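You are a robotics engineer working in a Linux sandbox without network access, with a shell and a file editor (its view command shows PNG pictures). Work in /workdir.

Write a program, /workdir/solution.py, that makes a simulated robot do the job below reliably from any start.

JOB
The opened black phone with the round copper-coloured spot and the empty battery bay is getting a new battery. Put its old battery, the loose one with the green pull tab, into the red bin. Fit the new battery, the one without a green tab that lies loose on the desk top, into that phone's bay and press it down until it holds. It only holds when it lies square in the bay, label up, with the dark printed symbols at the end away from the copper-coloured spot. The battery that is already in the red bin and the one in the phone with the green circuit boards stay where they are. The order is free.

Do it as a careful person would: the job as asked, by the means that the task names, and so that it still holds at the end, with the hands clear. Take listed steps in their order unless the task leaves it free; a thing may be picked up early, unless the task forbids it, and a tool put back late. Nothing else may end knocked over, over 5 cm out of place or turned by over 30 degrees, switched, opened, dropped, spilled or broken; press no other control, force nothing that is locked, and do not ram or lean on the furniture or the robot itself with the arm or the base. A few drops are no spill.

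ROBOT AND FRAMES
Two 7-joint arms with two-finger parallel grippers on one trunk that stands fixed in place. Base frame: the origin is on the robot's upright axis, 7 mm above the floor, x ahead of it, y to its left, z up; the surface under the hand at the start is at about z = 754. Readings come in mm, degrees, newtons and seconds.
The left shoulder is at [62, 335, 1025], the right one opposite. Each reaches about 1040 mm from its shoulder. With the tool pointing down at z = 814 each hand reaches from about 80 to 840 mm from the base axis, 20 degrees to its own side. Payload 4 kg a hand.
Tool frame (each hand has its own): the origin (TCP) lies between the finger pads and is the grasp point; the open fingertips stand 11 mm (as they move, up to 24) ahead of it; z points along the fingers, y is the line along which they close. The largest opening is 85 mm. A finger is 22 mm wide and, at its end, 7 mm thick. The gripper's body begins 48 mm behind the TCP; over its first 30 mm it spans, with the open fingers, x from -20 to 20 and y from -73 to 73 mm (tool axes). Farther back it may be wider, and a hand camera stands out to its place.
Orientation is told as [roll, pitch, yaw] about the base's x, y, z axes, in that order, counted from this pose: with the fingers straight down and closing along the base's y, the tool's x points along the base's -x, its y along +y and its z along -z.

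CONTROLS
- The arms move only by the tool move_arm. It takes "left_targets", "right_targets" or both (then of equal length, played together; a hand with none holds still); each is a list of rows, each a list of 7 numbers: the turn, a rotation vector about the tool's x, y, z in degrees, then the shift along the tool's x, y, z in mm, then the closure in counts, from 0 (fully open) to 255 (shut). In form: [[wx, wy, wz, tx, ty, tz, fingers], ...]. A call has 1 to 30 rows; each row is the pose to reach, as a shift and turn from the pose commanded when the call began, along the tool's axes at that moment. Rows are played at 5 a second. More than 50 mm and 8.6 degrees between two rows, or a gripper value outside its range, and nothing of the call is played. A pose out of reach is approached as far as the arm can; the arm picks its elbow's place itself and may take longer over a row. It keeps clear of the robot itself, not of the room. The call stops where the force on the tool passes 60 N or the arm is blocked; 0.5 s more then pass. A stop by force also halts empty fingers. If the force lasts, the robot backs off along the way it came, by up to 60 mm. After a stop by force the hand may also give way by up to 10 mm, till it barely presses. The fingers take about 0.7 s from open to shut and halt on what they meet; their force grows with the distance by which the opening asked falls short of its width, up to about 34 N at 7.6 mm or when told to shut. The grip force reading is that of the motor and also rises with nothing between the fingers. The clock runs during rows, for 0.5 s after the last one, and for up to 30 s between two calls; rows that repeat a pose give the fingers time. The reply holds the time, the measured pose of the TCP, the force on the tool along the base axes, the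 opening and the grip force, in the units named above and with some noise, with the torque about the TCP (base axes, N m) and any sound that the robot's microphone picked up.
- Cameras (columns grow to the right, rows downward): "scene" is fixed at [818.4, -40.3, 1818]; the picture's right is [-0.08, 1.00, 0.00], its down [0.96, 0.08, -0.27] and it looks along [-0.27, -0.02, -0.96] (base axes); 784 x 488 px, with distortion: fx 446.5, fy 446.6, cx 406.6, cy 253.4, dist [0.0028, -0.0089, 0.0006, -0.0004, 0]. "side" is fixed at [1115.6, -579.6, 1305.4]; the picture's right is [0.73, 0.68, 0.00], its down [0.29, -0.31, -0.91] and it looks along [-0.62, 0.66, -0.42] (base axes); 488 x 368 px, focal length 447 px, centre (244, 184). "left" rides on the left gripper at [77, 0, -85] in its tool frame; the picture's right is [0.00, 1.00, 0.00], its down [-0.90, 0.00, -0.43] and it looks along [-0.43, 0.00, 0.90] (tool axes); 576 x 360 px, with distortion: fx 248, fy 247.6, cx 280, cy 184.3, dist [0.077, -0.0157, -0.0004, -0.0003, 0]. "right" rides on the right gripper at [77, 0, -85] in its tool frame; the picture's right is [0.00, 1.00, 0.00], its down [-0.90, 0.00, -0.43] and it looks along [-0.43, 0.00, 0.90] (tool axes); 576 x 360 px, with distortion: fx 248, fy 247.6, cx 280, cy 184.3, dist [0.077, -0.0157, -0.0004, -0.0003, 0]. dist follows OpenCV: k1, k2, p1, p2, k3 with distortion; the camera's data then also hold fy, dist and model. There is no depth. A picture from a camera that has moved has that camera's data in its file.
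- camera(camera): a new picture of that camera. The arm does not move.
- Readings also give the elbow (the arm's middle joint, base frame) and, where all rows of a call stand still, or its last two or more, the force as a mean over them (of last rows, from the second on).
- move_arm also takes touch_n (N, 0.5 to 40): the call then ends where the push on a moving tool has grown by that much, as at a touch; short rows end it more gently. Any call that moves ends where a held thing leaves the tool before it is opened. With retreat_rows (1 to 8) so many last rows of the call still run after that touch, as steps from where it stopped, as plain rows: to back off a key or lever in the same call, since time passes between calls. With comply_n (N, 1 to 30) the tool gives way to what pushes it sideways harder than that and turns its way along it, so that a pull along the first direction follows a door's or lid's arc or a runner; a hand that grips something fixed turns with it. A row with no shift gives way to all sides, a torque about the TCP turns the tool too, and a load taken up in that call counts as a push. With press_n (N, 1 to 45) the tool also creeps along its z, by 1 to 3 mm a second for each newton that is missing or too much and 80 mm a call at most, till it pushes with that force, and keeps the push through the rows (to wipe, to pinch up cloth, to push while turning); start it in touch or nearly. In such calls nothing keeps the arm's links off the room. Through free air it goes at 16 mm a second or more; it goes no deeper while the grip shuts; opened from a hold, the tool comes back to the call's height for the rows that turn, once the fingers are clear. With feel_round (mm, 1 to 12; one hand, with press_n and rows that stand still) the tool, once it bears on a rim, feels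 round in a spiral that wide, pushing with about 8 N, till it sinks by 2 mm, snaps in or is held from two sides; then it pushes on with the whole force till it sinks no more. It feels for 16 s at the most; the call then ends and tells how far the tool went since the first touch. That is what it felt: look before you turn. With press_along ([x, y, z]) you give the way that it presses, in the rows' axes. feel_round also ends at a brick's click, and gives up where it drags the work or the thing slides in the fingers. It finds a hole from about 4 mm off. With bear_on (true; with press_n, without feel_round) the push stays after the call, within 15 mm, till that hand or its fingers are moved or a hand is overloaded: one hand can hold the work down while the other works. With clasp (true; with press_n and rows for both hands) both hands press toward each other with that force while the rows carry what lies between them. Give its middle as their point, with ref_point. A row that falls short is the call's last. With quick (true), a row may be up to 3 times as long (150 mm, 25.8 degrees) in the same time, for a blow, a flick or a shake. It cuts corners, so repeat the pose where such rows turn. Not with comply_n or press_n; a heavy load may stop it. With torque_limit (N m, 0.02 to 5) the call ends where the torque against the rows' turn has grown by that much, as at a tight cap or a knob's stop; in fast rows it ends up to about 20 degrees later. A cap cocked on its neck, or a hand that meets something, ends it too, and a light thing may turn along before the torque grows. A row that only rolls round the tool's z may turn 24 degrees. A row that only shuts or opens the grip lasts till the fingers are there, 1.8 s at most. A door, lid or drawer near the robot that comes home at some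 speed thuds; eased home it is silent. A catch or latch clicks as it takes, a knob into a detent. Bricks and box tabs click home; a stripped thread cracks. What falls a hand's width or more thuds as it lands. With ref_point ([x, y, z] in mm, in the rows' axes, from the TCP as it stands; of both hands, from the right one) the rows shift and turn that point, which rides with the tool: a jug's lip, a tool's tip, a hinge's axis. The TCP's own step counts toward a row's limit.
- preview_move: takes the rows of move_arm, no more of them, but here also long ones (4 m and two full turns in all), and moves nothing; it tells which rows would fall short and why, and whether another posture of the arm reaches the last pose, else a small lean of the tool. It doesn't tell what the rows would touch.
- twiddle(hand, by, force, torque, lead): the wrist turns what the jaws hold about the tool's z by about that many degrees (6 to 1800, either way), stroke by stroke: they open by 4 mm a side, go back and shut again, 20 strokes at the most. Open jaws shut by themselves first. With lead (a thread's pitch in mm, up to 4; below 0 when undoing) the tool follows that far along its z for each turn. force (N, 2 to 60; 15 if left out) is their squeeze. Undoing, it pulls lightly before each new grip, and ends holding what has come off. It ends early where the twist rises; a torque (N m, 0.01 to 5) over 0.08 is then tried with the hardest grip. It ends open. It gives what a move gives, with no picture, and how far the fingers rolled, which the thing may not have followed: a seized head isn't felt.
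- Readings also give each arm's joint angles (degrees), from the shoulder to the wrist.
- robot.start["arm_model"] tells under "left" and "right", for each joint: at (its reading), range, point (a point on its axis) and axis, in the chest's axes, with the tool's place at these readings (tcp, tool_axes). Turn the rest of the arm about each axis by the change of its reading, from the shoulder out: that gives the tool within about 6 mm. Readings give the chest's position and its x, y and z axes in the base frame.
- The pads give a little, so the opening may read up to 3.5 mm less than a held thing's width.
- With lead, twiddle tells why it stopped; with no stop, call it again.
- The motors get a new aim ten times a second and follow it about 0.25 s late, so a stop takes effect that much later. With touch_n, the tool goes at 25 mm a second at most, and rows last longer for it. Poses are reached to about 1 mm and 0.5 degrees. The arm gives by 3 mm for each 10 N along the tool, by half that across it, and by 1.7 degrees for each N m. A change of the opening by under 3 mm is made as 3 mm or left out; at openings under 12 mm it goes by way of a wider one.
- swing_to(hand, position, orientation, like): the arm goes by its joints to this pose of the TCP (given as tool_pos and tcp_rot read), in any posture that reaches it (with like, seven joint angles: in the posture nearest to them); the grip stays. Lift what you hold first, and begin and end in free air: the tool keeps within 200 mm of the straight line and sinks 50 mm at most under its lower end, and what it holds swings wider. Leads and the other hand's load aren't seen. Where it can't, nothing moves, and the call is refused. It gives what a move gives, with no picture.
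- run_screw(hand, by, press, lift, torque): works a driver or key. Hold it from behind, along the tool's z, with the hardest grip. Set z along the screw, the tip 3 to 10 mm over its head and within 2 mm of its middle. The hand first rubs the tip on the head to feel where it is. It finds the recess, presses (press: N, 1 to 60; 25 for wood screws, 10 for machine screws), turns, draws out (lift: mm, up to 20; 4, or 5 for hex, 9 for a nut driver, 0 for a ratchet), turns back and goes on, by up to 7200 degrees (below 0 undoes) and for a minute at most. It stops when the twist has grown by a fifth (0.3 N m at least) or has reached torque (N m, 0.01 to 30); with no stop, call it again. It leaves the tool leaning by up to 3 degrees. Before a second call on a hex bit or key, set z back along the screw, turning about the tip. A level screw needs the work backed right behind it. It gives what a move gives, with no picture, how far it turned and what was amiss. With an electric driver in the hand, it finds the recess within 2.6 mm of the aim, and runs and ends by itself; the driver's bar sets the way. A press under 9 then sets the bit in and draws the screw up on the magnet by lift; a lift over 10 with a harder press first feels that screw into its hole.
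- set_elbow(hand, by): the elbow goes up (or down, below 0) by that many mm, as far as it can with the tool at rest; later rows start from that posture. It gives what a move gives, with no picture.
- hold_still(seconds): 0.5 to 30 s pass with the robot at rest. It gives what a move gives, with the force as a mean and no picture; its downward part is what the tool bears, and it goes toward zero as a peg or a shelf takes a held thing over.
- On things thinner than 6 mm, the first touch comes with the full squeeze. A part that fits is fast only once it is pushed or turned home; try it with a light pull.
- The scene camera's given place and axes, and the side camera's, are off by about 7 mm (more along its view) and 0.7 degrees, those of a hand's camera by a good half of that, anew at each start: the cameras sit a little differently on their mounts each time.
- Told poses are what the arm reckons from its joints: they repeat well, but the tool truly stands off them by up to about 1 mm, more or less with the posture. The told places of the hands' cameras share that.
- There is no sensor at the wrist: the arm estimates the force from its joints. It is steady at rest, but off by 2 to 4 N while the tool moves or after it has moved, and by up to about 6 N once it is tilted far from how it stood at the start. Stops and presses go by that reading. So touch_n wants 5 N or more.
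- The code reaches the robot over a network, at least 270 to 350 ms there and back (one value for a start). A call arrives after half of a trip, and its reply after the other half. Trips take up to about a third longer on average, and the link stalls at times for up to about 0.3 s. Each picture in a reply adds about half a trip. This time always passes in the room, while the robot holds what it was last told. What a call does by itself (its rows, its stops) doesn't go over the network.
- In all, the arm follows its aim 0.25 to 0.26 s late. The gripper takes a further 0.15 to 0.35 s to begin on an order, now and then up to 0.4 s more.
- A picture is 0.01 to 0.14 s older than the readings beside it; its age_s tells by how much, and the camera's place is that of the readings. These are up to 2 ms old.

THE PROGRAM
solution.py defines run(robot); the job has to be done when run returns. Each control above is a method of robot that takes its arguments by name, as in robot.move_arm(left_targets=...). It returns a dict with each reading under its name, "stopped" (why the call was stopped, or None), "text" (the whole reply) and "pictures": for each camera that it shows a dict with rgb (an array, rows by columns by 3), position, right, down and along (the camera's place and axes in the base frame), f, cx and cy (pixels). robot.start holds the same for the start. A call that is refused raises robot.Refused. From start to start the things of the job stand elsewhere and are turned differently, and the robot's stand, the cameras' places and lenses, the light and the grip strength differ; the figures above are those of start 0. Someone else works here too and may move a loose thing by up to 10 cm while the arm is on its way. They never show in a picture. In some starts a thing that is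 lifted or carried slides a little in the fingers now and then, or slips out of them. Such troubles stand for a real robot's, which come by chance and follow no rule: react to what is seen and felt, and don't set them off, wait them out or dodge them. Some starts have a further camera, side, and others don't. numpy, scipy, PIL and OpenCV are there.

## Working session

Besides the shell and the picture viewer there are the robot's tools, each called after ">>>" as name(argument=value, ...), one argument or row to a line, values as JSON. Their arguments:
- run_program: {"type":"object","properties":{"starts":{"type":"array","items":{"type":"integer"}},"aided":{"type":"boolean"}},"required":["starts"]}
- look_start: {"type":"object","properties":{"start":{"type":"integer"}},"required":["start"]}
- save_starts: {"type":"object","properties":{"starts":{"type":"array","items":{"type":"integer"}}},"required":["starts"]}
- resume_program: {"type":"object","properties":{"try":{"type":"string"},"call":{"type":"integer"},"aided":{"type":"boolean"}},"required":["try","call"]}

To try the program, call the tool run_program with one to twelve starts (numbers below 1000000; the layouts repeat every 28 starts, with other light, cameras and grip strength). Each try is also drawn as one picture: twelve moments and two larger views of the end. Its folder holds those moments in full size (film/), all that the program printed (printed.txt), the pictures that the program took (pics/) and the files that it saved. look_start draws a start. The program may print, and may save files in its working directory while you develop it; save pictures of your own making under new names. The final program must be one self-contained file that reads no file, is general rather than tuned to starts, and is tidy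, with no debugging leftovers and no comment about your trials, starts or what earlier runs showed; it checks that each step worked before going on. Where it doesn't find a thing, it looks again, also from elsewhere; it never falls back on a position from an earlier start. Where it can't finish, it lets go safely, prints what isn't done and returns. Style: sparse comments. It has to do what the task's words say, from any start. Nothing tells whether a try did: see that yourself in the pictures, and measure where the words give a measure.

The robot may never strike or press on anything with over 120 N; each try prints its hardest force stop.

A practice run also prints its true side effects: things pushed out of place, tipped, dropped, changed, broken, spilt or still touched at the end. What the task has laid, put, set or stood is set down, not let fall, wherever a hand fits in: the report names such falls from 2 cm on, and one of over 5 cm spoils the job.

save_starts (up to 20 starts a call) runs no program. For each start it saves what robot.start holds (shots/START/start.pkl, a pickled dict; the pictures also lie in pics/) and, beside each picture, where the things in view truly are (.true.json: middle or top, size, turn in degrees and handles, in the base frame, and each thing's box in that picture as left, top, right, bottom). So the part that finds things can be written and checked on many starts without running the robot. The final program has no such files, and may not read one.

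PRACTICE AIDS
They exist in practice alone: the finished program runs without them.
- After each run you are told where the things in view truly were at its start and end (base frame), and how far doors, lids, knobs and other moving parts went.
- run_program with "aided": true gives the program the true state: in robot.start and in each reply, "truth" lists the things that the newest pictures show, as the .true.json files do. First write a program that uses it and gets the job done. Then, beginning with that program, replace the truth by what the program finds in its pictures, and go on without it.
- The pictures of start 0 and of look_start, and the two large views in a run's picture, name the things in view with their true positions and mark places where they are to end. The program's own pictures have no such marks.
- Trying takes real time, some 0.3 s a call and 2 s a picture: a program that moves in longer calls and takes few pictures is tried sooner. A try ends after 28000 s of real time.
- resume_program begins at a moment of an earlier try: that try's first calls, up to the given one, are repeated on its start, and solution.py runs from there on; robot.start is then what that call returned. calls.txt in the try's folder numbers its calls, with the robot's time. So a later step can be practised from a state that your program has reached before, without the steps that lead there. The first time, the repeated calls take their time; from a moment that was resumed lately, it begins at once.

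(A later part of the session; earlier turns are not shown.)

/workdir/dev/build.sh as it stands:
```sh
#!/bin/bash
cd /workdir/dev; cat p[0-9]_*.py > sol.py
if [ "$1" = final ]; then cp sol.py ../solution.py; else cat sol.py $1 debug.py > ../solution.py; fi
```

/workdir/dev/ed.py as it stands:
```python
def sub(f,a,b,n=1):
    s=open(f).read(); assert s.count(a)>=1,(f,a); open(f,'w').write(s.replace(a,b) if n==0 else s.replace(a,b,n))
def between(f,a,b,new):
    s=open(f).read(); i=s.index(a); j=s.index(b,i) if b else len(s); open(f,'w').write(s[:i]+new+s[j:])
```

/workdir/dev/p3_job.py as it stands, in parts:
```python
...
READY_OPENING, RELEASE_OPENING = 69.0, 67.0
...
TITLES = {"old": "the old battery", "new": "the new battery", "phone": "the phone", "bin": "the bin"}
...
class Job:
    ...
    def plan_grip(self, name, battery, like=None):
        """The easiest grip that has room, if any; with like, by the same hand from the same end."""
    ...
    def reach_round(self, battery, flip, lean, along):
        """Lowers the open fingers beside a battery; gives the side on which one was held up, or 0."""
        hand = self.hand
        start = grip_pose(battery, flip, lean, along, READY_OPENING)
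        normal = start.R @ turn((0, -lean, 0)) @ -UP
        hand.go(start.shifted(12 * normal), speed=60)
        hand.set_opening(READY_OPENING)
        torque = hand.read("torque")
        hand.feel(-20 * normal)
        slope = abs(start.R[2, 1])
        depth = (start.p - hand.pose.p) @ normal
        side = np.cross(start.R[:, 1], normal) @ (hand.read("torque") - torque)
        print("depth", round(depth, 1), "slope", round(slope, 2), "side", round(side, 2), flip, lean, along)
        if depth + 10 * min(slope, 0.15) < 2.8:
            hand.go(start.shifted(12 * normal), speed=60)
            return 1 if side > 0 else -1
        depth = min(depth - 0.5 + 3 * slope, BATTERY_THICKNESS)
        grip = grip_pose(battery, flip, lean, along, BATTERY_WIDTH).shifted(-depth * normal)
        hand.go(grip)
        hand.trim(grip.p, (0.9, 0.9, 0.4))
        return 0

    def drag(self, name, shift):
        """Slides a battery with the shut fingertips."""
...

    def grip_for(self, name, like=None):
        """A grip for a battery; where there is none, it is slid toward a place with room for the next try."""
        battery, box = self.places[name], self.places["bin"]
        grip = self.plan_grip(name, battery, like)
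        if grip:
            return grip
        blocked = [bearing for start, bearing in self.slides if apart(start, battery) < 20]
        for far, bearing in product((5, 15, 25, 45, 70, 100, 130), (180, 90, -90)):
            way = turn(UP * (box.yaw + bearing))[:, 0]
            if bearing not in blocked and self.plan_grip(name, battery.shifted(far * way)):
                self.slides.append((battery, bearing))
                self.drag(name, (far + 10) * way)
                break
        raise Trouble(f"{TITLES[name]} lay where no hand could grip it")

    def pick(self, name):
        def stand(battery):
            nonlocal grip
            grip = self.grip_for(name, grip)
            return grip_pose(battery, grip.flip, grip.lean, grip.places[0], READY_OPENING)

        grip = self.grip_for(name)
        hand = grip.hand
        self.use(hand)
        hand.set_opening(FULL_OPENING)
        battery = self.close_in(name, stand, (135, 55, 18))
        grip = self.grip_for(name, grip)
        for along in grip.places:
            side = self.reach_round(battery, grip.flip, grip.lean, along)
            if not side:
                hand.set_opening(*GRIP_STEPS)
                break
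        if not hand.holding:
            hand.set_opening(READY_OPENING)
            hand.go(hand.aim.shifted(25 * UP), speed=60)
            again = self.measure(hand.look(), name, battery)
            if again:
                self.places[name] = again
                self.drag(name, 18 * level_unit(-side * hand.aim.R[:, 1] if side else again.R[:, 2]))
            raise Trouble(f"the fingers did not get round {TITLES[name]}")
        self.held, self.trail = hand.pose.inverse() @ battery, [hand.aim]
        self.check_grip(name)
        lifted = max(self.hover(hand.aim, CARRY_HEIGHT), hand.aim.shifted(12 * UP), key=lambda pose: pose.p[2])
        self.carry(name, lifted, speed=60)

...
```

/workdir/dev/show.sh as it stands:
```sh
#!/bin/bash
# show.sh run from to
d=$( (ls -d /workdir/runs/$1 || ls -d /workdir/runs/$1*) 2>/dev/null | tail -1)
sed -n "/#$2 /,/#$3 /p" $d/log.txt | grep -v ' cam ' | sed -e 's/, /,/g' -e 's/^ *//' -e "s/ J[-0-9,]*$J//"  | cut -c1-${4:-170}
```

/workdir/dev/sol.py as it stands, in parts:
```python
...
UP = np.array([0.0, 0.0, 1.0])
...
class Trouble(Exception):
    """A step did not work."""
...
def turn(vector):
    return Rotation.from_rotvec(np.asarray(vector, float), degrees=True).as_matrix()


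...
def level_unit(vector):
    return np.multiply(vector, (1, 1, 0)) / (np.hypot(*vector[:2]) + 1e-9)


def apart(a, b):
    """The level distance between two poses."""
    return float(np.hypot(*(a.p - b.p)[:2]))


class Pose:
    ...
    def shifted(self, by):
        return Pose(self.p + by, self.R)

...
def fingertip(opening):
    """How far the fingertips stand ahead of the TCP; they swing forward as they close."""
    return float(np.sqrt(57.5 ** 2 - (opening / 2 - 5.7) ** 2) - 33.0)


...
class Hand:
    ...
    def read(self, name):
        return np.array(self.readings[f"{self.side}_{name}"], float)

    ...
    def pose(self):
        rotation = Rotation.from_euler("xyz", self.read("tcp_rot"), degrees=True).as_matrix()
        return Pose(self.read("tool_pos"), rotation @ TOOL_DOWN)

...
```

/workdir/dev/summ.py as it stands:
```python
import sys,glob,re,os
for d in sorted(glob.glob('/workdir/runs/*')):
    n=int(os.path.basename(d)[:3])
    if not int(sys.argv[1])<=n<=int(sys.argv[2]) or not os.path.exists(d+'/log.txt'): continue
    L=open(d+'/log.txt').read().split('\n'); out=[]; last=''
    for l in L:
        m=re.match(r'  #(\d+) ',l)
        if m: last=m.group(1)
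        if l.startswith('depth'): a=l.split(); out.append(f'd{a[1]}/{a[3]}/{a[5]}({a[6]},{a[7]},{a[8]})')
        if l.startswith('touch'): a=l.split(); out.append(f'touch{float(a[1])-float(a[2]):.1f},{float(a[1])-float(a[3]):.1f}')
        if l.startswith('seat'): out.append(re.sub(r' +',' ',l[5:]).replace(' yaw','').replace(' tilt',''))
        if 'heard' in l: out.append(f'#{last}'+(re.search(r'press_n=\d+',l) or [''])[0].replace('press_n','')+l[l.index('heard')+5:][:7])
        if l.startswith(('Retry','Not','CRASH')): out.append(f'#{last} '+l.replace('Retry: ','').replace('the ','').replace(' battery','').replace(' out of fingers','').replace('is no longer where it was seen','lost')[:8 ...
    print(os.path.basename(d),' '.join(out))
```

```bash
cd /workdir/dev && ./show.sh 035_start28 104 129 130 | grep  'TRUE new\|TRUE open\|miss\|seat\|held\|^#' | cut -c1-100; for s in 29 31 32 33; do grep 'miss\|seat' ../runs/035_start$s/log.txt | tail -3 | tr -s ' ' | tr '\n' ' '; echo; done
```

```text
#104 t196.0 r [557.0,-113.5,788.4] [0.1,-0.1,84.3] F [1.7,0.5,-0.9] w 62.1 25.7
held [ 0.22  0.13 15.09] [ 0.42 -0.3   0.98]
#106 t198.5 r [557.1,-113.1,801.0] [0.1,-0.2,84.3] F [-0.7,-2.5,-1.4] w 62.1 25.8
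TRUE new battery [557.0,-114.0,784.0] -6.0 0
held [ 0.8   0.12 15.07] [ 0.35 -0.15  0.86]
#108 t202.8 r [391.0,2.8,801.1] [0.6,-0.1,63.9] F [3.1,0.6,-1.2] w 62.1 26.3
TRUE new battery [391.0,3.0,784.0] -27.0 0
TRUE new battery [391.0,2.0,784.0] -27.0 0
held [ 0.72  0.16 14.9 ] [ 0.34 -0.16  1.01]
#110 t205.2 r [390.8,2.3,793.5] [0.6,-0.1,63.9] F [1.9,1.1,-0.3] w 62.1 25.9
TRUE new battery [391.0,2.0,777.0] -27.0 0
TRUE new battery [391.0,2.0,776.0] -27.0 0
held [ 0.32  0.16 14.79] [ 0.46 -0.05  1.13]
TRUE new battery [391.0,2.0,777.0] -27.0 0
miss <[-0.64 -0.34 12.54] yaw -0.02 tilt 0.2>
#113 t208.2 r [390.6,2.0,787.4] [0.6,0.0,64.4] F [0.0,2.0,0.1] w 62.1 25.4
TRUE new battery [390.0,2.0,770.0] -26.0 0
held [ 0.38  0.15 14.77] [ 0.39 -0.14  1.  ]
miss <[-1.16 -0.13  6.46] yaw 0.60 tilt 0.2>
#116 t211.2 r [390.8,3.5,785.8] [0.6,0.0,64.4] F [1.8,-1.2,-0.2] w 62.1 26.1
TRUE new battery [390.0,3.0,769.0] -26.0 0
held [ 0.59  0.19 14.93] [ 0.45 -0.11  1.12]
miss <[0.25 0.34 4.71] yaw 0.51 tilt 0.2>
#119 t213.9 r [390.8,3.6,786.0] [0.6,0.0,64.4] F [1.7,-1.2,0.3] w 67.2 0.1
TRUE new battery [391.0,2.0,765.0] -25.0 0
#120 t215.7 r [390.5,3.3,800.5] [0.6,-0.1,64.4] F [0.2,1.5,-2.2] w 67.2 0.1
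#121 t217.4 r [390.2,2.3,802.8] [0.2,-0.2,63.1] F [0.4,0.9,-0.7] w 67.2 0.0
#122 t218.9 r [390.1,2.2,802.7] [0.2,-0.2,63.1] F [0.4,0.9,-0.7] w 85.2 0.1
seat <[-0.09 -0.3   1.28] yaw 2.23 tilt 0.4>
#124 t221.7 r [390.1,2.3,802.7] [0.2,-0.2,63.1] F [0.4,0.8,-0.6] w 0.0 19.5
#125 t224.2 r [389.9,1.9,791.0] [0.2,-0.1,63.1] F [0.3,1.1,1.4] w 0.0 19.7 touch_n=6.0 stopped in ro
TRUE new battery [391.0,3.0,765.0] -25.0 0
#126 t227.1 r [390.0,2.4,789.7] [0.2,-0.2,63.1] F [-2.1,-2.0,12.4] w 0.0 16.7 press_n=12 heard: snap
TRUE new battery [391.0,3.0,764.0] -25.0 0
#127 t228.9 r [390.0,2.4,796.0] [0.2,-0.2,63.1] F [1.1,0.7,0.2] w 0.0 19.9
#128 t230.5 r [390.8,2.2,802.4] [0.2,-0.2,63.1] F [1.2,-0.4,-1.8] w 0.0 19.5
#129 t232.4 r [390.7,2.2,802.4] [0.2,-0.2,63.1] F [1.1,-0.4,-1.7] w 84.8 0.1
miss <[0.3 0.01 5.39] yaw -0.07 tilt 0.1> seat <[ 0.09 -0.02 1.43] yaw 0.02 tilt 0.3> seat <[-0.22 -0.02 0.32] yaw 0.05 tilt 0.4> 
miss <[-0.43 0.12 5.66] yaw 0.12 tilt 0.2> seat <[-0.41 0.18 1.6 ] yaw 1.15 tilt 0.4> seat <[-0.11 -0.07 0.31] yaw 1.16 tilt 0.4> 
miss <[-0.01 -0.18 4.63] yaw -0.23 tilt 0.3> seat <[-0.2 0.14 1.01] yaw 0.71 tilt 0.4> seat <[ 0.03 0.02 -0.21] yaw 0.70 tilt 0.3> 
miss <[-0.31 -0.21 5.59] yaw 0.47 tilt 0.5> seat <[-0.12 -0.18 1.47] yaw -0.28 tilt 0.4> seat <[-0.05 -0.04 0.31] yaw -0.20 tilt 0.4> 
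```

```bash
cd /workdir/dev && python3 - <<'EOF'
from ed import *
f='p3_job.py'
sub(f,"        depth = (start.p - hand.pose.p) @ normal\n","        depth = (start.p - hand.pose.p) @ normal + fingertip(hand.opening) - fingertip(READY_OPENING)\n")
between(f,"    def grip_for(","    def pick(",'''    def make_room(self, name, shifts):
        """Slides a battery by the first of the shifts whose way has not been tried from there."""
        battery = self.places[name]
        tried = [way for start, way in self.slides if apart(start, battery) < 20]
        for shift in shifts:
            if all(level_unit(shift) @ way < 0.5 for way in tried):
                self.slides.append((battery, level_unit(shift)))
                return self.drag(name, shift)

    def grip_for(self, name, like=None):
        """A grip for a battery; where there is none, it is slid away from the bin for the next try."""
        battery = self.places[name]
        grip = self.plan_grip(name, battery, like)
        if grip:
            return grip
        ways = [turn(UP * (self.places["bin"].yaw + bearing))[:, 0] for bearing in (180, 90, -90)]
        self.make_room(name, ((far + 10) * way for far, way in product((5, 15, 25, 45, 70, 100, 130), ways)
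                              if self.plan_grip(name, battery.shifted(far * way))))
        raise Trouble(f"{TITLES[name]} lay where no hand could grip it")

''')
sub(f,'''                self.drag(name, 18 * level_unit(-side * hand.aim.R[:, 1] if side else again.R[:, 2]))
''','''                way = again.R[:, 2] if again.tilt > 3 and not side else -(side or 1) * hand.aim.R[:, 1]
                self.make_room(name, [18 * turn(UP * spin) @ level_unit(way) for spin in (0, 180, 90, -90)])
''')
EOF
./build.sh
```

```text
(no output)
```

>>> run_program(
  starts=[34,36,37,38,39,40,41,42],
  aided=true,
)

```text
start 34: the program ran to its end; ended at 262 s after 136 calls; force stops 0; side effects: none; picture: runs/036_start34/film.png
truly, at the start (base frame, mm): green-tab battery middle [502.0, 183.0, 758.0], turned -90.0 degrees; red battery bin middle [820.0, -25.0, 821.0], turned -91.0 degrees; opened black phone middle [385.0, 49.0, 762.0], turned -30.0 degrees; needle cap middle [501.0, -235.0, 873.0], turned -90.0 degrees; spirit bottle cap middle [581.0, 270.0, 861.0], turned -90.0 degrees; needle bottle middle [501.0, -235.0, 810.0], turned -90.0 degrees; tweezer leg middle [393.0, -174.0, 763.0], turned to -0.0 degrees (shut 0.0, open 4.0); glass spirit bottle middle [581.0, 270.0, 810.0], turned -90.0 degrees; steel tweezers middle [399.0, -167.0, 763.0], turned -68.0 degrees; flat pry tool middle [384.0, -215.0, 760.0], turned -64.0 degrees; orange toothbrush middle [456.0, -264.0, 769.0], turned 88.0 degrees; cased phone middle [417.0, 286.0, 761.0], turned -102.0 degrees; board cover middle [412.0, 97.0, 765.0], turned -30.0 degrees; green battery pull tab middle [510.0, 159.0, 761.0], turned to 7.9 degrees (shut 0.0, open 150.0);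 grey back shell middle [418.0, -70.0, 762.0], turned -78.0 degrees; wipe sachet middle [386.0, -287.0, 759.0], turned -89.0 degrees
truly, at the end (base frame, mm): green-tab battery middle [790.0, -42.0, 766.0], turned -130.0 degrees; red battery bin middle [820.0, -26.0, 821.0], turned -91.0 degrees; opened black phone middle [386.0, 50.0, 762.0], turned -30.0 degrees; needle cap middle [501.0, -235.0, 873.0], turned -90.0 degrees; spirit bottle cap middle [581.0, 270.0, 861.0], turned -90.0 degrees; needle bottle middle [501.0, -235.0, 810.0], turned -90.0 degrees; heat plate middle [477.0, -492.0, 797.0], turned -90.0 degrees; glass spirit bottle middle [581.0, 270.0, 810.0], turned -90.0 degrees; grey phone case middle [425.0, 394.0, 761.0], turned -85.0 degrees; glue tube middle [382.0, -338.0, 763.0], turned -93.0 degrees; orange toothbrush middle [456.0, -264.0, 769.0], turned 88.0 degrees; blue opening pick middle [460.0, -288.0, 759.0], turned 110.0 degrees; cased phone middle [417.0, 286.0, 761.0], turned -102.0 degrees; heat plate dial middle [361.0, -505.0, 793.0], turned to 0.0 degrees (shut 0.0, open 240.0); computer mouse middle [564.0, 371.0, 771.0], turned -62.0 degrees; blue opening pick middle [524.0, -338.0, 756.0], turned -50.0 degrees
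truly, parts that move: tweezer leg turns from 0 (shut) to 4 (open) degrees: -0 at the start, -0 to -0 on the way, -0 at the end; green battery pull tab turns from 0 (shut) to 150 (open) degrees: 7.9 at the start, 7.2 to 7.9 on the way, 7.2 at the end; left mouse button slides from 0 (shut) to 1 (open) mm: -0 at the start, -0 to -0 on the way, -0 at the end; mouse wheel turns from 0 (shut) to 360 (open) degrees: -0 at the start, -0 to -0 on the way, -0 at the end; right mouse button slides from 0 (shut) to 1 (open) mm: -0 at the start, -0 to -0 on the way, -0 at the end; heat plate dial turns from 0 (shut) to 240 (open) degrees: 0 at the start, 0 to 0 on the way, 0 at the end; precision screwdriver swivel cap turns from 0 (shut) to 360 (open) degrees: -0 at the start, -0 to -0 on the way, -0 at the end; pad Enter key slides from 0 (shut) to 2 (open) mm: -0 at the start, -0 to -0 on the way, -0 at the end

start 36: the program ran to its end; ended at 259 s after 134 calls; force stops 0; side effects: none; picture: runs/036_start36/film.png
truly, at the start (base frame, mm): green-tab battery middle [502.0, 182.0, 760.0], turned -90.0 degrees; red battery bin middle [817.0, -29.0, 823.0], turned -91.0 degrees; opened black phone middle [383.0, 50.0, 764.0], turned -30.0 degrees; needle cap middle [496.0, -236.0, 876.0], turned -90.0 degrees; spirit bottle cap middle [581.0, 269.0, 863.0], turned -90.0 degrees; needle bottle middle [496.0, -236.0, 812.0], turned -90.0 degrees; cased phone middle [418.0, 286.0, 763.0], turned -102.0 degrees; glass spirit bottle middle [581.0, 269.0, 812.0], turned -90.0 degrees; board cover middle [411.0, 97.0, 767.0], turned -30.0 degrees; steel tweezers middle [395.0, -167.0, 765.0], turned -68.0 degrees; tweezer leg middle [389.0,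 -174.0, 765.0], turned to -0.0 degrees (shut 0.0, open 4.0); green battery pull tab middle [509.0, 158.0, 763.0], turned to 7.9 degrees (shut 0.0, open 150.0); white phone plug middle [344.0, 345.0, 760.0], turned 93.0 degrees; grey back shell middle [414.0, -70.0, 764.0], turned -78.0 degrees; flat pry tool middle [379.0, -215.0, 762.0], turned -64.0 degrees; silicone repair mat middle [470.0, -85.0, 761.0], turned -90.0 degrees
truly, at the end (base frame, mm): green-tab battery middle [787.0, -47.0, 768.0], turned -132.0 degrees; red battery bin middle [817.0, -30.0, 823.0], turned -91.0 degrees; opened black phone middle [384.0, 51.0, 764.0], turned -30.0 degrees; needle cap middle [496.0, -235.0, 876.0], turned -90.0 degrees; spirit bottle cap middle [581.0, 269.0, 863.0], turned -90.0 degrees; needle bottle middle [496.0, -235.0, 812.0], turned -90.0 degrees; heat plate middle [470.0, -492.0, 800.0], turned -90.0 degrees; glass spirit bottle middle [581.0, 269.0, 812.0], turned -90.0 degrees; grey phone case middle [426.0, 394.0, 763.0], turned -85.0 degrees; glue tube middle [376.0, -338.0, 765.0], turned -93.0 degrees; orange toothbrush middle [451.0, -265.0, 771.0], turned 88.0 degrees; blue opening pick middle [455.0, -288.0, 761.0], turned 110.0 degrees; cased phone middle [418.0, 286.0, 763.0], turned -102.0 degrees; computer mouse middle [565.0, 369.0, 773.0], turned -62.0 degrees; blue opening pick middle [518.0, -339.0, 759.0], turned -50.0 degrees; heat plate dial middle [354.0, -504.0, 796.0], turned to 0.0 degrees (shut 0.0, open 240.0)
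truly, parts that move: tweezer leg turns from 0 (shut) to 4 (open) degrees: -0 at the start, -0 to -0 on the way, -0 at the end; green battery pull tab turns from 0 (shut) to 150 (open) degrees: 7.9 at the start, 7.2 to 7.9 on the way, 7.2 at the end; left mouse button slides from 0 (shut) to 1 (open) mm: -0 at the start, -0 to -0 on the way, -0 at the end; mouse wheel turns from 0 (shut) to 360 (open) degrees: -0 at the start, -0 to -0 on the way, -0 at the end; right mouse button slides from 0 (shut) to 1 (open) mm: -0 at the start, -0 to -0 on the way, -0 at the end; heat plate dial turns from 0 (shut) to 240 (open) degrees: 0 at the start, 0 to 0 on the way, 0 at the end; precision screwdriver swivel cap turns from 0 (shut) to 360 (open) degrees: -0 at the start, -0 to -0 on the way, -0 at the end; pad plus key slides from 0 (shut) to 2 (open) mm: -0 at the start, -0 to -0 on the way, -0 at the end

start 37: the program ran to its end; ended at 295 s after 159 calls; force stops 0; side effects: none; picture: runs/036_start37/film.png
truly, at the start (base frame, mm): green-tab battery middle [486.0, 171.0, 761.0], turned -85.0 degrees; red battery bin middle [819.0, -13.0, 823.0], turned -86.0 degrees; opened black phone middle [380.0, 29.0, 765.0], turned -25.0 degrees; spirit bottle cap middle [558.0, 264.0, 864.0], turned -85.0 degrees; needle cap middle [517.0, -246.0, 876.0], turned -85.0 degrees; glass spirit bottle middle [558.0, 264.0, 813.0], turned -85.0 degrees; green battery pull tab middle [496.0, 148.0, 764.0], turned to 7.9 degrees (shut 0.0, open 150.0); board cover middle [403.0, 78.0, 767.0], turned -25.0 degrees; cased phone middle [394.0, 267.0, 763.0], turned -97.0 degrees; charging port middle [538.0, 91.0, 763.0], turned -67.0 degrees;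 charging port middle [540.0, 70.0, 763.0], turned -85.0 degrees; precision screwdriver middle [480.0, 18.0, 767.0], turned -57.0 degrees; charging port middle [542.0, 50.0, 763.0], turned -66.0 degrees; steel tweezers middle [410.0, -186.0, 766.0], turned -63.0 degrees; tweezer leg middle [405.0, -194.0, 766.0], turned to -0.0 degrees (shut 0.0, open 4.0); needle bottle middle [517.0, -246.0, 813.0], turned -85.0 degrees
truly, at the end (base frame, mm): green-tab battery middle [793.0, -30.0, 769.0], turned -125.0 degrees; red battery bin middle [819.0, -12.0, 823.0], turned -86.0 degrees; opened black phone middle [380.0, 29.0, 765.0], turned -25.0 degrees; needle cap middle [517.0, -246.0, 876.0], turned -85.0 degrees; spirit bottle cap middle [558.0, 264.0, 864.0], turned -85.0 degrees; needle bottle middle [517.0, -246.0, 813.0], turned -85.0 degrees; glass spirit bottle middle [558.0, 264.0, 813.0], turned -85.0 degrees; heat plate middle [513.0, -504.0, 800.0], turned -85.0 degrees; glue tube middle [407.0, -358.0, 766.0], turned -88.0 degrees; left mouse button middle [552.0, 389.0, 778.0], slid to -0.0 (shut 0.0, open 1.0); grey phone case middle [393.0, 375.0, 763.0], turned -80.0 degrees; computer mouse middle [533.0, 363.0, 774.0], turned -57.0 degrees; mouse wheel middle [558.0, 379.0, 778.0], turned to -0.0 degrees (shut 0.0, open 360.0); right mouse button middle [565.0, 369.0, 778.0], slid to -0.0 (shut 0.0, open 1.0); orange toothbrush middle [475.0, -279.0, 771.0], turned 93.0 degrees; blue opening pick middle [481.0, -302.0, 762.0], turned 115.0 degrees
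truly, parts that move: green battery pull tab turns from 0 (shut) to 150 (open) degrees: 7.9 at the start, 7.2 to 7.9 on the way, 7.2 at the end; tweezer leg turns from 0 (shut) to 4 (open) degrees: -0 at the start, -0 to -0 on the way, -0 at the end; left mouse button slides from 0 (shut) to 1 (open) mm: -0 at the start, -0 to -0 on the way, -0 at the end; mouse wheel turns from 0 (shut) to 360 (open) degrees: -0 at the start, -0 to -0 on the way, -0 at the end; right mouse button slides from 0 (shut) to 1 (open) mm: -0 at the start, -0 to -0 on the way, -0 at the end; precision screwdriver swivel cap turns from 0 (shut) to 360 (open) degrees: -0 at the start, -0 to -0 on the way, -0 at the end; pad plus key slides from 0 (shut) to 2 (open) mm: -0 at the start, -0 to -0 on the way, -0 at the end; pad minus key slides from 0 (shut) to 2 (open) mm: -0 at the start, -0 to -0 on the way, -0 at the end
Retry: the new battery slipped out of the fingers

start 38: the program ran to its end; ended at 266 s after 135 calls; force stops 0; side effects: none; picture: runs/036_start38/film.png
truly, at the start (base frame, mm): green-tab battery middle [512.0, 173.0, 755.0], turned -86.0 degrees; red battery bin middle [841.0, -16.0, 818.0], turned -87.0 degrees; opened black phone middle [403.0, 32.0, 759.0], turned -26.0 degrees; needle cap middle [536.0, -245.0, 870.0], turned -86.0 degrees; needle bottle middle [536.0, -245.0, 807.0], turned -86.0 degrees; steel tweezers middle [430.0, -183.0, 760.0], turned -64.0 degrees; tweezer leg middle [425.0, -191.0, 760.0], turned to -0.0 degrees (shut 0.0, open 4.0); grey back shell middle [443.0, -85.0, 759.0], turned -74.0 degrees; spirit bottle cap middle [585.0, 265.0, 858.0], turned -86.0 degrees; flat pry tool middle [418.0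, -232.0, 757.0], turned -60.0 degrees; silicone repair mat middle [499.0, -97.0, 756.0], turned -86.0 degrees; speaker cover middle [373.0, -29.0, 762.0], turned -26.0 degrees; orange toothbrush middle [493.0, -277.0, 766.0], turned 92.0 degrees; SIM card middle [451.0, -17.0, 756.0], turned -31.0 degrees; precision screwdriver swivel cap middle [534.0, -31.0, 763.0], turned to -0.0 degrees (shut 0.0, open 360.0); SIM tray middle [456.0, -9.0, 757.0], turned -31.0 degrees
truly, at the end (base frame, mm): green-tab battery middle [815.0, -36.0, 763.0], turned -127.0 degrees; red battery bin middle [841.0, -16.0, 818.0], turned -87.0 degrees; opened black phone middle [404.0, 32.0, 759.0], turned -26.0 degrees; needle cap middle [536.0, -245.0, 870.0], turned -86.0 degrees; spirit bottle cap middle [585.0, 265.0, 858.0], turned -86.0 degrees; needle bottle middle [536.0, -245.0, 807.0], turned -86.0 degrees; grey phone case middle [421.0, 378.0, 758.0], turned -81.0 degrees; glue tube middle [424.0, -355.0, 760.0], turned -89.0 degrees; glass spirit bottle middle [585.0, 265.0, 807.0], turned -86.0 degrees; heat plate middle [528.0, -503.0, 794.0], turned -86.0 degrees; wipe sachet middle [424.0, -304.0, 756.0], turned -85.0 degrees; orange toothbrush middle [493.0, -277.0, 766.0], turned 92.0 degrees; computer mouse middle [561.0, 364.0, 768.0], turned -58.0 degrees; heat plate dial middle [413.0, -523.0, 790.0], turned to 0.0 degrees (shut 0.0, open 240.0); blue opening pick middle [499.0, -300.0, 756.0], turned 114.0 degrees; left mouse button middle [580.0, 390.0, 772.0], slid to -0.0 (shut 0.0, open 1.0)
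truly, parts that move: tweezer leg turns from 0 (shut) to 4 (open) degrees: -0 at the start, -0 to -0 on the way, -0 at the end; precision screwdriver swivel cap turns from 0 (shut) to 360 (open) degrees: -0 at the start, -0 to -0 on the way, -0 at the end; left mouse button slides from 0 (shut) to 1 (open) mm: -0 at the start, -0 to -0 on the way, -0 at the end; mouse wheel turns from 0 (shut) to 360 (open) degrees: -0 at the start, -0 to -0 on the way, -0 at the end; right mouse button slides from 0 (shut) to 1 (open) mm: -0 at the start, -0 to -0 on the way, -0 at the end; heat plate dial turns from 0 (shut) to 240 (open) degrees: 0 at the start, 0 to 0 on the way, 0 at the end; pad plus key slides from 0 (shut) to 2 (open) mm: -0 at the start, -0 to -0 on the way, -0 at the end; pad Enter key slides from 0 (shut) to 2 (open) mm: -0 at the start, -0 to -0 on the way, -0 at the end

start 39: the program ran to its end; ended at 336 s after 181 calls; force stops 0; side effects: none; picture: runs/036_start39/film.png
truly, at the start (base frame, mm): green-tab battery middle [494.0, 153.0, 771.0], turned -90.0 degrees; red battery bin middle [811.0, -56.0, 834.0], turned -90.0 degrees; opened black phone middle [377.0, 18.0, 775.0], turned -30.0 degrees; needle cap middle [493.0, -265.0, 887.0], turned -90.0 degrees; spirit bottle cap middle [573.0, 240.0, 874.0], turned -90.0 degrees; needle bottle middle [493.0, -265.0, 823.0], turned -90.0 degrees; tweezer leg middle [385.0, -205.0, 776.0], turned to -0.0 degrees (shut 0.0, open 4.0); steel tweezers middle [391.0, -198.0, 776.0], turned -68.0 degrees; flat pry tool middle [376.0, -246.0, 773.0], turned -64.0 degrees; orange toothbrush middle [449.0, -295.0, 782.0], turned 88.0 degrees; wipe sachet middle [378.0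, -318.0, 773.0], turned -89.0 degrees; blue opening pick middle [452.0, -319.0, 772.0], turned 110.0 degrees; grey back shell middle [409.0, -101.0, 776.0], turned -78.0 degrees; silicone repair mat middle [465.0, -116.0, 772.0], turned -90.0 degrees; glass spirit bottle middle [573.0, 240.0, 823.0], turned -90.0 degrees; glue tube middle [374.0, -369.0, 776.0], turned -93.0 degrees
truly, at the end (base frame, mm): green-tab battery middle [778.0, -75.0, 779.0], turned -127.0 degrees; red battery bin middle [811.0, -56.0, 834.0], turned -90.0 degrees; opened black phone middle [377.0, 19.0, 775.0], turned -30.0 degrees; needle cap middle [493.0, -265.0, 887.0], turned -90.0 degrees; spirit bottle cap middle [573.0, 240.0, 874.0], turned -90.0 degrees; needle bottle middle [493.0, -265.0, 823.0], turned -90.0 degrees; grey phone case middle [416.0, 363.0, 774.0], turned -85.0 degrees; orange toothbrush middle [449.0, -295.0, 782.0], turned 88.0 degrees; heat plate middle [469.0, -523.0, 811.0], turned -90.0 degrees; blue opening pick middle [452.0, -319.0, 772.0], turned 110.0 degrees; glass spirit bottle middle [573.0, 240.0, 823.0], turned -90.0 degrees; glue tube middle [374.0, -369.0, 776.0], turned -93.0 degrees; left mouse button middle [576.0, 365.0, 789.0], slid to -0.0 (shut 0.0, open 1.0); computer mouse middle [555.0, 340.0, 785.0], turned -62.0 degrees; blue opening pick middle [516.0, -369.0, 770.0], turned -50.0 degrees; mouse wheel middle [581.0, 354.0, 788.0], turned to -0.0 degrees (shut 0.0, open 360.0)
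truly, parts that move: tweezer leg turns from 0 (shut) to 4 (open) degrees: -0 at the start, -0 to -0 on the way, -0 at the end; left mouse button slides from 0 (shut) to 1 (open) mm: -0 at the start, -0 to -0 on the way, -0 at the end; mouse wheel turns from 0 (shut) to 360 (open) degrees: -0 at the start, -0 to -0 on the way, -0 at the end; right mouse button slides from 0 (shut) to 1 (open) mm: -0 at the start, -0 to -0 on the way, -0 at the end; precision screwdriver swivel cap turns from 0 (shut) to 360 (open) degrees: -0 at the start, -0 to -0 on the way, -0 at the end; pad Enter key slides from 0 (shut) to 2 (open) mm: -0 at the start, -0 to -0 on the way, -0 at the end; pad plus key slides from 0 (shut) to 2 (open) mm: -0 at the start, -0 to -0 on the way, -0 at the end; pad minus key slides from 0 (shut) to 2 (open) mm: -0 at the start, -0 to -0 on the way, -0 at the end
Retry: the old battery slipped out of the fingers
Retry: the old battery slipped out of the fingers
Retry: the old battery slipped out of the fingers

start 40: the program ran to its end; ended at 252 s after 131 calls; force stops 0; side effects: none; picture: runs/036_start40/film.png
truly, at the start (base frame, mm): green-tab battery middle [548.0, 184.0, 761.0], turned -93.0 degrees; red battery bin middle [851.0, -44.0, 823.0], turned -94.0 degrees; opened black phone middle [423.0, 58.0, 764.0], turned -33.0 degrees; needle cap middle [520.0, -233.0, 876.0], turned -93.0 degrees; steel tweezers middle [422.0, -159.0, 765.0], turned -71.0 degrees; tweezer leg middle [417.0, -166.0, 765.0], turned to -0.0 degrees (shut 0.0, open 4.0); needle bottle middle [520.0, -233.0, 812.0], turned -93.0 degrees; board cover middle [453.0, 104.0, 767.0], turned -33.0 degrees; flat pry tool middle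 [404.0, -206.0, 762.0], turned -67.0 degrees; grey back shell middle [447.0, -63.0, 765.0], turned -81.0 degrees; spirit bottle cap middle [632.0, 266.0, 864.0], turned -93.0 degrees; speaker cover middle [385.0, 1.0, 767.0], turned -33.0 degrees
truly, at the end (base frame, mm): green-tab battery middle [824.0, -62.0, 769.0], turned -128.0 degrees; red battery bin middle [851.0, -44.0, 823.0], turned -94.0 degrees; opened black phone middle [423.0, 59.0, 764.0], turned -33.0 degrees; needle cap middle [520.0, -233.0, 876.0], turned -93.0 degrees; spirit bottle cap middle [632.0, 266.0, 864.0], turned -93.0 degrees; heat plate middle [480.0, -488.0, 800.0], turned -93.0 degrees; needle bottle middle [520.0, -233.0, 812.0], turned -93.0 degrees; grey phone case middle [484.0, 400.0, 763.0], turned -88.0 degrees; glue tube middle [395.0, -328.0, 766.0], turned -96.0 degrees; heat plate dial middle [364.0, -493.0, 796.0], turned to 0.0 degrees (shut 0.0, open 240.0); white phone plug middle [399.0, 355.0, 761.0], turned 90.0 degrees; cased phone middle [469.0, 292.0, 763.0], turned -105.0 degrees; blue opening pick middle [476.0, -283.0, 761.0], turned 107.0 degrees; orange toothbrush middle [474.0, -259.0, 771.0], turned 85.0 degrees; wipe sachet middle [402.0, -278.0, 762.0], turned -92.0 degrees; blue opening pick middle [536.0, -338.0, 759.0], turned -53.0 degrees
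truly, parts that move: tweezer leg turns from 0 (shut) to 4 (open) degrees: -0 at the start, -0 to -0 on the way, -0 at the end; left mouse button slides from 0 (shut) to 1 (open) mm: -0 at the start, -0 to -0 on the way, -0 at the end; mouse wheel turns from 0 (shut) to 360 (open) degrees: -0 at the start, -0 to -0 on the way, -0 at the end; right mouse button slides from 0 (shut) to 1 (open) mm: -0 at the start, -0 to -0 on the way, -0 at the end; green battery pull tab turns from 0 (shut) to 150 (open) degrees: 7.9 at the start, 7 to 7.9 on the way, 7 at the end; heat plate dial turns from 0 (shut) to 240 (open) degrees: 0 at the start, 0 to 0 on the way, 0 at the end; precision screwdriver swivel cap turns from 0 (shut) to 360 (open) degrees: -0 at the start, -0 to -0 on the way, -0 at the end; pad plus key slides from 0 (shut) to 2 (open) mm: -0 at the start, -0 to -0 on the way, -0 at the end

start 41: the program ran to its end; ended at 607 s after 325 calls; force stops 0; side effects: none; picture: runs/036_start41/film.png
truly, at the start (base frame, mm): green-tab battery middle [530.0, 111.0, 758.0], turned -96.0 degrees; red battery bin middle [821.0, -133.0, 820.0], turned -97.0 degrees; opened black phone middle [398.0, -9.0, 761.0], turned -36.0 degrees; needle cap middle [481.0, -304.0, 873.0], turned -96.0 degrees; spirit bottle cap middle [619.0, 188.0, 861.0], turned -96.0 degrees; needle bottle middle [481.0, -304.0, 810.0], turned -96.0 degrees; tweezer leg middle [381.0, -232.0, 763.0], turned to -0.0 degrees (shut 0.0, open 4.0); steel tweezers middle [387.0, -225.0, 763.0], turned -74.0 degrees; flat pry tool middle [366.0, -271.0, 760.0], turned -70.0 degrees; orange toothbrush middle [433.0, -328.0, 768.0], turned 82.0 degrees; cased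 phone middle [457.0, 222.0, 760.0], turned -108.0 degrees; glass spirit bottle middle [619.0, 188.0, 809.0], turned -96.0 degrees; wipe sachet middle [360.0, -343.0, 759.0], turned -95.0 degrees; board cover middle [431.0, 35.0, 764.0], turned -36.0 degrees; grey back shell middle [417.0, -131.0, 762.0], turned -84.0 degrees; blue opening pick middle [434.0, -352.0, 759.0], turned 104.0 degrees
truly, at the end (base frame, mm): green-tab battery middle [783.0, -119.0, 764.0], turned -63.0 degrees; red battery bin middle [821.0, -133.0, 820.0], turned -97.0 degrees; opened black phone middle [399.0, -8.0, 761.0], turned -36.0 degrees; needle cap middle [481.0, -304.0, 873.0], turned -96.0 degrees; needle bottle middle [481.0, -304.0, 810.0], turned -96.0 degrees; orange toothbrush middle [433.0, -328.0, 768.0], turned 82.0 degrees; spirit bottle cap middle [619.0, 188.0, 861.0], turned -96.0 degrees; grey phone case middle [478.0, 329.0, 760.0], turned -91.0 degrees; blue opening pick middle [434.0, -352.0, 759.0], turned 104.0 degrees; board holder jaw middle [592.0, -324.0, 784.0], slid to -0.0 (shut 0.0, open 26.0); blue opening pick middle [491.0, -410.0, 756.0], turned -56.0 degrees; wipe sachet middle [360.0, -343.0, 759.0], turned -95.0 degrees; glue tube middle [351.0, -393.0, 763.0], turned -99.0 degrees; white phone plug middle [390.0, 289.0, 758.0], turned 87.0 degrees; boom lamp switch middle [647.0, -490.0, 830.0], turned to -12.0 degrees (shut -12.0, open 12.0); round board holder middle [586.0, -324.0, 775.0], turned -96.0 degrees
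truly, parts that move: tweezer leg turns from 0 (shut) to 4 (open) degrees: -0 at the start, -0 to -0 on the way, -0 at the end; board holder jaw slides from 0 (shut) to 26 (open) mm: -0 at the start, -0 to -0 on the way, -0 at the end; boom lamp switch turns from -12 (shut) to 12 (open) degrees: -12 at the start, -12 to -12 on the way, -12 at the end; left mouse button slides from 0 (shut) to 1 (open) mm: -0 at the start, -0 to -0 on the way, -0 at the end; mouse wheel turns from 0 (shut) to 360 (open) degrees: -0 at the start, -0 to -0 on the way, -0 at the end; precision screwdriver swivel cap turns from 0 (shut) to 360 (open) degrees: -0 at the start, -0 to -0 on the way, -0 at the end; green battery pull tab turns from 0 (shut) to 150 (open) degrees: 7.9 at the start, 1.2 to 7.9 on the way, 2.7 at the end; pad plus key slides from 0 (shut) to 2 (open) mm: -0 at the start, -0 to -0 on the way, -0 at the end
Retry: the new battery slipped out of the fingers
Retry: the old battery slipped out of the fingers
Retry: the old battery slipped out of the fingers
Retry: the old battery slipped out of the fingers
Retry: the old battery slipped out of the fingers
Retry: the old battery slipped out of the fingers
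Retry: the old battery slipped out of the fingers
Retry: the old battery slipped out of the fingers

start 42: the program ran to its end; ended at 254 s after 138 calls; force stops 0; side effects: none; picture: runs/036_start42/film.png
truly, at the start (base frame, mm): green-tab battery middle [517.0, 173.0, 757.0], turned -84.0 degrees; red battery bin middle [855.0, -1.0, 819.0], turned -85.0 degrees; opened black phone middle [415.0, 28.0, 760.0], turned -24.0 degrees; needle cap middle [560.0, -242.0, 872.0], turned -84.0 degrees; speaker cover middle [387.0, -34.0, 763.0], turned -24.0 degrees; grey back shell middle [460.0, -87.0, 761.0], turned -72.0 degrees; steel tweezers middle [451.0, -186.0, 762.0], turned -62.0 degrees; tweezer leg middle [447.0, -194.0, 762.0], turned to -0.0 degrees (shut 0.0, open 4.0); spirit bottle cap middle [587.0, 268.0, 860.0], turned -84.0 degrees; SIM card middle [465.0, -18.0, 758.0], turned -29.0 degrees; flat pry tool middle [441.0, -235.0, 759.0], turned -58.0 degrees; SIM tray middle [470.0, -10.0, 758.0], turned -29.0 degrees; needle bottle middle [560.0, -242.0, 809.0], turned -84.0 degrees; silicone repair mat middle [517.0, -96.0, 757.0], turned -84.0 degrees; precision screwdriver middle [515.0, 20.0, 763.0], turned -56.0 degrees; cased phone middle [422.0, 266.0, 759.0], turned -96.0 degrees
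truly, at the end (base frame, mm): green-tab battery middle [828.0, -22.0, 765.0], turned -119.0 degrees; red battery bin middle [855.0, -1.0, 819.0], turned -85.0 degrees; opened black phone middle [416.0, 29.0, 760.0], turned -24.0 degrees; needle cap middle [560.0, -242.0, 872.0], turned -84.0 degrees; spirit bottle cap middle [587.0, 268.0, 860.0], turned -84.0 degrees; glue tube middle [453.0, -358.0, 762.0], turned -87.0 degrees; grey phone case middle [418.0, 375.0, 759.0], turned -79.0 degrees; needle bottle middle [560.0, -242.0, 809.0], turned -84.0 degrees; glass spirit bottle middle [587.0, 268.0, 808.0], turned -84.0 degrees; wipe sachet middle [451.0, -306.0, 758.0], turned -83.0 degrees; heat plate dial middle [449.0, -525.0, 792.0], turned to 0.0 degrees (shut 0.0, open 240.0); computer mouse middle [559.0, 366.0, 770.0], turned -56.0 degrees; heat plate middle [563.0, -501.0, 796.0], turned -84.0 degrees; left mouse button middle [577.0, 393.0, 774.0], slid to -0.0 (shut 0.0, open 1.0); orange toothbrush middle [519.0, -276.0, 767.0], turned 94.0 degrees; mouse wheel middle [584.0, 383.0, 773.0], turned to -0.0 degrees (shut 0.0, open 360.0)
truly, parts that move: tweezer leg turns from 0 (shut) to 4 (open) degrees: -0 at the start, -0 to -0 on the way, -0 at the end; left mouse button slides from 0 (shut) to 1 (open) mm: -0 at the start, -0 to -0 on the way, -0 at the end; mouse wheel turns from 0 (shut) to 360 (open) degrees: -0 at the start, -0 to -0 on the way, -0 at the end; right mouse button slides from 0 (shut) to 1 (open) mm: -0 at the start, -0 to -0 on the way, -0 at the end; heat plate dial turns from 0 (shut) to 240 (open) degrees: 0 at the start, 0 to 0 on the way, 0 at the end; precision screwdriver swivel cap turns from 0 (shut) to 360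 (open) degrees: -0 at the start, -0 to -0 on the way, -0 at the end; pad plus key slides from 0 (shut) to 2 (open) mm: -0 at the start, -0 to -0 on the way, -0 at the end; pad Enter key slides from 0 (shut) to 2 (open) mm: -0 at the start, -0 to -0 on the way, -0 at the end
```

```bash
cd /workdir/dev && python3 summ.py 36 36; grep 'TRUE green\|Retry' ../runs/036_start41/log.txt | sed 's/ *TRUE green-tab battery//; s/Retry: the//; s/\.0//g' | tr '\n' ';' | cut -c1-2500; echo; for s in ../runs/03[56]_*; do echo $(basename $s) $(grep 'TRUE new' $s/log.txt | head -1) / $(grep 'TRUE new' $s/log.txt | tail -1); done
```

```text
036_start34 d4.1/0.0/0.28(0,0,0) <[ 0.2 -0.19 1.46] 0.33 0.6> #73=22: snap <[-0.11 -0.1 0.38] 0.31 0.4> d4.3/0.0/0.13(180,0,0)
036_start36 d4.1/0.0/0.25(0,0,0) <[ 0.23 -0.02 1.28] 0.10 0.3> #74=22: snap <[ 0.04 -0.06 0.11] 0.13 0.3> d4.1/0.0/-0.18(180,0,0)
036_start37 d4.3/0.0/0.51(0,0,0) #54 new slipped; d8.0/0.0/0.06(0,0,0) <[ 1.07 -0.23 0.74] -0.04 0.3> #96=12: snap <[ 0.02 -0.01 0.08] 0.03 0.2> d4.7/0.0/0.38(180,0,0)
036_start38 d4.2/0.0/0.44(0,0,0) <[ 0.07 -0.36 1.26] 0.53 0.2> #73=22: snap <[-0.03 0.01 0.12] 0.56 0.3> d4.6/0.0/-0.03(180,0,0)
036_start39 d4.4/0.0/0.35(0,0,0) <[ 0.08 -0.01 1.42] 0.19 0.4> #72=12: snap <[-0.09 -0. 0.31] 0.18 0.3> d5.1/0.0/0.2(180,0,0) #121 old slipped; d6.8/0.02/0.13(180,0,0) #145 old slipped; d7.7/0.01/0.03(180,0,0) #174 old slipped;
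036_start40 d3.0/0.0/-0.03(0,0,0) <[0.28 0.15 1.14] -0.17 0.3> #71=22: snap <[ 0.19 0. -0. ] -0.20 0.3> d4.5/0.0/-0.02(180,0,0)
036_start41 d4.1/0.0/0.21(0,0,0) #62 new slipped; <[ 0.46 -5.65 2.11] 0.53 4.4> <[ 0.55 -3.25 0.05] 0.58 0.4> <[ 0.68 -1.4 -0.03] 0.65 0.5> #91=12: snap <[-0.05 0.05 0.07] 0.65 0.2> d5.1/0.0/0.18(180,0,0) #136 old slipped; d4.7/0.0/-0.2(180,0,0) #166 old slipped; d4.5/0.03/0.14(0,0,0) #191 old slipped; d6.3/0.03/-0.03(0,0,0) #217 old slipped; d4.2/0.0/0.11(180,0,0) #239 old slipped; d4.2/0.0/0.14(180,0,0) #265: thud  #265 old slipped; d4.2/0.0/0.1(180,0,0) #287 old slipped; d4.7/0.0/-0.08(180,0,0)
036_start42 d5.8/0.0/0.13(0,0,0) <[-0.14 0.21 1.46] 0.91 0.6> #72=22: snap <[0.11 0.08 0.26] 0.92 0.5> d4.6/0.0/-0.14(180,0,0)
 [530, 111, 758] -96 0; new battery slipped out of the fingers; [530, 110, 758] -96 0; old battery slipped out of the fingers; [530, 110, 783] -96 0; [607, -105, 782] -132 0; [607, -105, 783] -132 0; [629, -117, 767] -131 12; old battery slipped out of the fingers; [630, -117, 767] -131 12; [633, -121, 766] -133 11; old battery slipped out of the fingers; [633, -121, 792] -133 11; [633, -121, 791] -133 11; [599, -112, 770] 177 0; old battery slipped out of the fingers; old battery slipped out of the fingers; [599, -112, 770] 176 0; [598, -112, 770] 176 0; [598, -112, 782] 176 0; [608, -109, 770] -74 0; old battery slipped out of the fingers; [609, -109, 770] -74 0; [609, -110, 770] -74 0; old battery slipped out of the fingers; [609, -111, 783] -74 0; [608, -104, 783] -63 0; [782, -121, 840] -63 8; [782, -120, 841] -63 8; [783, -119, 781] -63 8; [783, -120, 769] -63 8; [783, -119, 764] -63 1;

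035_start28 TRUE new battery [694.0, -158.0, 759.0] 3.0 0 / TRUE new battery [391.0, 3.0, 764.0] -25.0 0
035_start29 TRUE new battery [669.0, -194.0, 763.0] -3.0 0 / TRUE new battery [382.0, -5.0, 768.0] -33.0 0
035_start30 TRUE new battery [720.0, -154.0, 755.0] 3.0 0 / TRUE new battery [423.0, 6.0, 760.0] -26.0 0
035_start31 TRUE new battery [655.0, -170.0, 764.0] -2.0 0 / TRUE new battery [367.0, 16.0, 769.0] -31.0 0
035_start32 TRUE new battery [698.0, -112.0, 759.0] 3.0 0 / TRUE new battery [396.0, 51.0, 764.0] -27.0 0
035_start33 TRUE new battery [636.0, -214.0, 770.0] -4.0 0 / TRUE new battery [353.0, -20.0, 775.0] -34.0 0
035_start34 TRUE new battery [675.0, -136.0, 758.0] 0.0 0 / TRUE new battery [379.0, 37.0, 763.0] -30.0 0
035_start35 TRUE new battery [700.0, -164.0, 770.0] 1.0 0 / TRUE new battery [402.0, 7.0, 774.0] -30.0 0
036_start34 TRUE new battery [675.0, -136.0, 758.0] 0.0 0 / TRUE new battery [379.0, 38.0, 763.0] -29.0 0
036_start36 TRUE new battery [671.0, -138.0, 760.0] 0.0 0 / TRUE new battery [377.0, 39.0, 765.0] -30.0 0
036_start37 TRUE new battery [683.0, -133.0, 761.0] 5.0 0 / TRUE new battery [374.0, 17.0, 766.0] -25.0 0
036_start38 TRUE new battery [703.0, -135.0, 755.0] 4.0 0 / TRUE new battery [398.0, 20.0, 760.0] -26.0 0
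036_start39 TRUE new battery [666.0, -166.0, 771.0] 0.0 0 / TRUE new battery [370.0, 7.0, 776.0] -30.0 0
036_start40 TRUE new battery [700.0, -145.0, 761.0] -3.0 0 / TRUE new battery [416.0, 47.0, 765.0] -34.0 0
036_start41 TRUE new battery [664.0, -226.0, 758.0] -6.0 0 / TRUE new battery [391.0, -19.0, 763.0] -36.0 0
036_start42 TRUE new battery [722.0, -126.0, 757.0] 6.0 0 / TRUE new battery [410.0, 16.0, 762.0] -23.0 0
```

```bash
cd /workdir/dev && ./show.sh 035_start30 50 72 150 | grep  'TRUE new\|TRUE open\|miss\|seat\|held\|^#\|Retry' | cut -c1-140
```

```text
#50 t102.2 r [720.1,-154.0,771.1] [0.0,-0.2,92.8] F [-0.7,-0.2,-0.2] w 61.9 22.2
held [ 0.42  0.05 14.12] [ 0.07 -0.05  0.25]
#52 t104.8 r [720.4,-154.7,795.0] [-0.1,-0.2,92.8] F [-1.3,1.1,-1.1] w 61.9 22.0
TRUE new battery [720.0,-154.0,779.0] 3.0 0
TRUE new battery [720.0,-154.0,778.0] 3.0 0
held [ 0.2   0.08 14.67] [ 0.03 -0.07  0.37]
#54 t111.2 r [417.7,7.4,794.9] [0.3,0.0,63.2] F [-2.1,-0.5,0.6] w 61.9 22.5
TRUE new battery [418.0,8.0,778.0] -27.0 0
held [ 0.38  0.01 13.97] [-0.12 -0.11  0.14]
#56 t113.6 r [417.3,7.1,790.1] [-0.2,-0.1,62.7] F [-0.4,0.2,1.9] w 61.9 22.2
TRUE new battery [417.0,8.0,774.0] -27.0 0
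held [ 0.53  0.1  14.08] [0.14 0.07 0.5 ]
miss <[ 0.1  -0.1  13.95] yaw -0.40 tilt 0.3>
#59 t116.6 r [417.7,7.4,783.8] [0.2,0.0,63.2] F [-0.5,0.6,3.2] w 51.4 0.0 stopped in row 4 (right hand): the held thing left the tool; the c
TRUE opened black phone [428.0,18.0,758.0] -26.0 0
TRUE new battery [422.0,5.0,761.0] -26.0 0
Retry: the new battery slipped out of the fingers
#60 t118.1 r [417.7,7.3,783.9] [0.2,0.0,63.2] F [-0.7,0.4,2.0] w 66.5 0.1
#61 t121.2 r [417.8,7.6,935.4] [0.2,0.0,63.2] F [-0.2,-1.5,-0.4] w 66.5 0.0
#62 t122.8 r [417.8,7.5,935.1] [0.3,0.0,63.2] F [-0.3,-1.5,-0.4] w 85.0 0.1
#63 t124.7 r [435.2,42.3,950.6] [0.2,0.0,63.2] F [-0.4,-0.1,-0.3] w 85.0 0.2
#65 t129.0 r [417.1,6.3,950.6] [0.3,-0.2,62.8] F [-0.5,0.8,-1.0] w 85.0 0.1
#66 t132.1 r [416.6,6.1,797.8] [0.3,-0.1,62.8] F [-1.0,-1.3,-0.1] w 85.0 0.0
seat <[-0.01 -0.09  1.05] yaw -0.39 tilt 0.2>
#68 t134.9 r [416.6,6.3,798.1] [0.3,-0.1,62.8] F [-0.9,-1.4,-0.1] w 0.0 17.8
#69 t137.7 r [416.8,7.0,786.8] [0.3,-0.1,62.8] F [-1.3,-2.1,0.9] w 0.0 18.0 touch_n=6.0 stopped in row 9 (right hand): TOUCH
TRUE new battery [423.0,5.0,761.0] -26.0 0
#70 t140.5 r [417.1,7.2,786.5] [0.3,-0.3,62.8] F [-3.0,-2.4,12.1] w 0.0 13.4 press_n=12
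TRUE new battery [423.0,6.0,760.0] -26.0 0
#71 t143.4 r [416.9,7.4,785.4] [0.3,-0.3,62.8] F [-5.1,-3.9,21.9] w 0.0 12.9 press_n=22 heard: snap
TRUE opened black phone [429.0,18.0,758.0] -26.0 0
TRUE new battery [423.0,6.0,759.0] -26.0 0
#72 t145.3 r [416.9,6.6,785.8] [0.3,-0.1,62.8] F [-1.0,-1.2,-0.2] w 0.0 18.4
```

```bash
cd /workdir/dev && cat > build.sh <<'EOF'
#!/bin/bash
cd /workdir/dev; cat p[0-9]_*.py > sol.py
if [ "$1" = final ]; then grep -v '^ *print("' sol.py > ../solution.py; else cat sol.py $1 debug.py > ../solution.py; fi
EOF
./build.sh final; grep -n 'print\|open(\|truth' ../solution.py; wc ../solution.py; awk 'length>120' ../solution.py; cat > unused.py <<'EOF'
import ast,re,collections
s=open('/workdir/solution.py').read(); t=ast.parse(s)
c=collections.Counter(re.findall(r'\w+',s))
for n in ast.walk(t):
    names=[]
    if isinstance(n,(ast.FunctionDef,ast.ClassDef)): names=[n.name]
    if isinstance(n,ast.Name) and isinstance(n.ctx,ast.Store): names=[n.id]
    if isinstance(n,ast.Attribute) and isinstance(n.ctx,ast.Store): names=[n.attr]
    if isinstance(n,ast.arg): names=[n.arg]
    for k in names:
        if c[k]<2 and not k.startswith('_'): print('unused',k)
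print(len(re.findall(r'\n\n\n\n',s)),'triple blanks')
EOF
python3 unused.py; grep -n -B3 '^# -----' ../solution.py | grep -c '^[0-9]*-$'
```

```text
290:# A battery's frame lies in the middle of its label, with x pointing away from the printed symbols.
462:    """A battery's pose near a guess, turned by its printed symbols; None if none is there."""
1294:                print(f"Retry: {trouble}")
1309:            print(f"Not done: {lack}: {reason}")
 1312  7054 60351 ../solution.py
1 triple blanks
12
```

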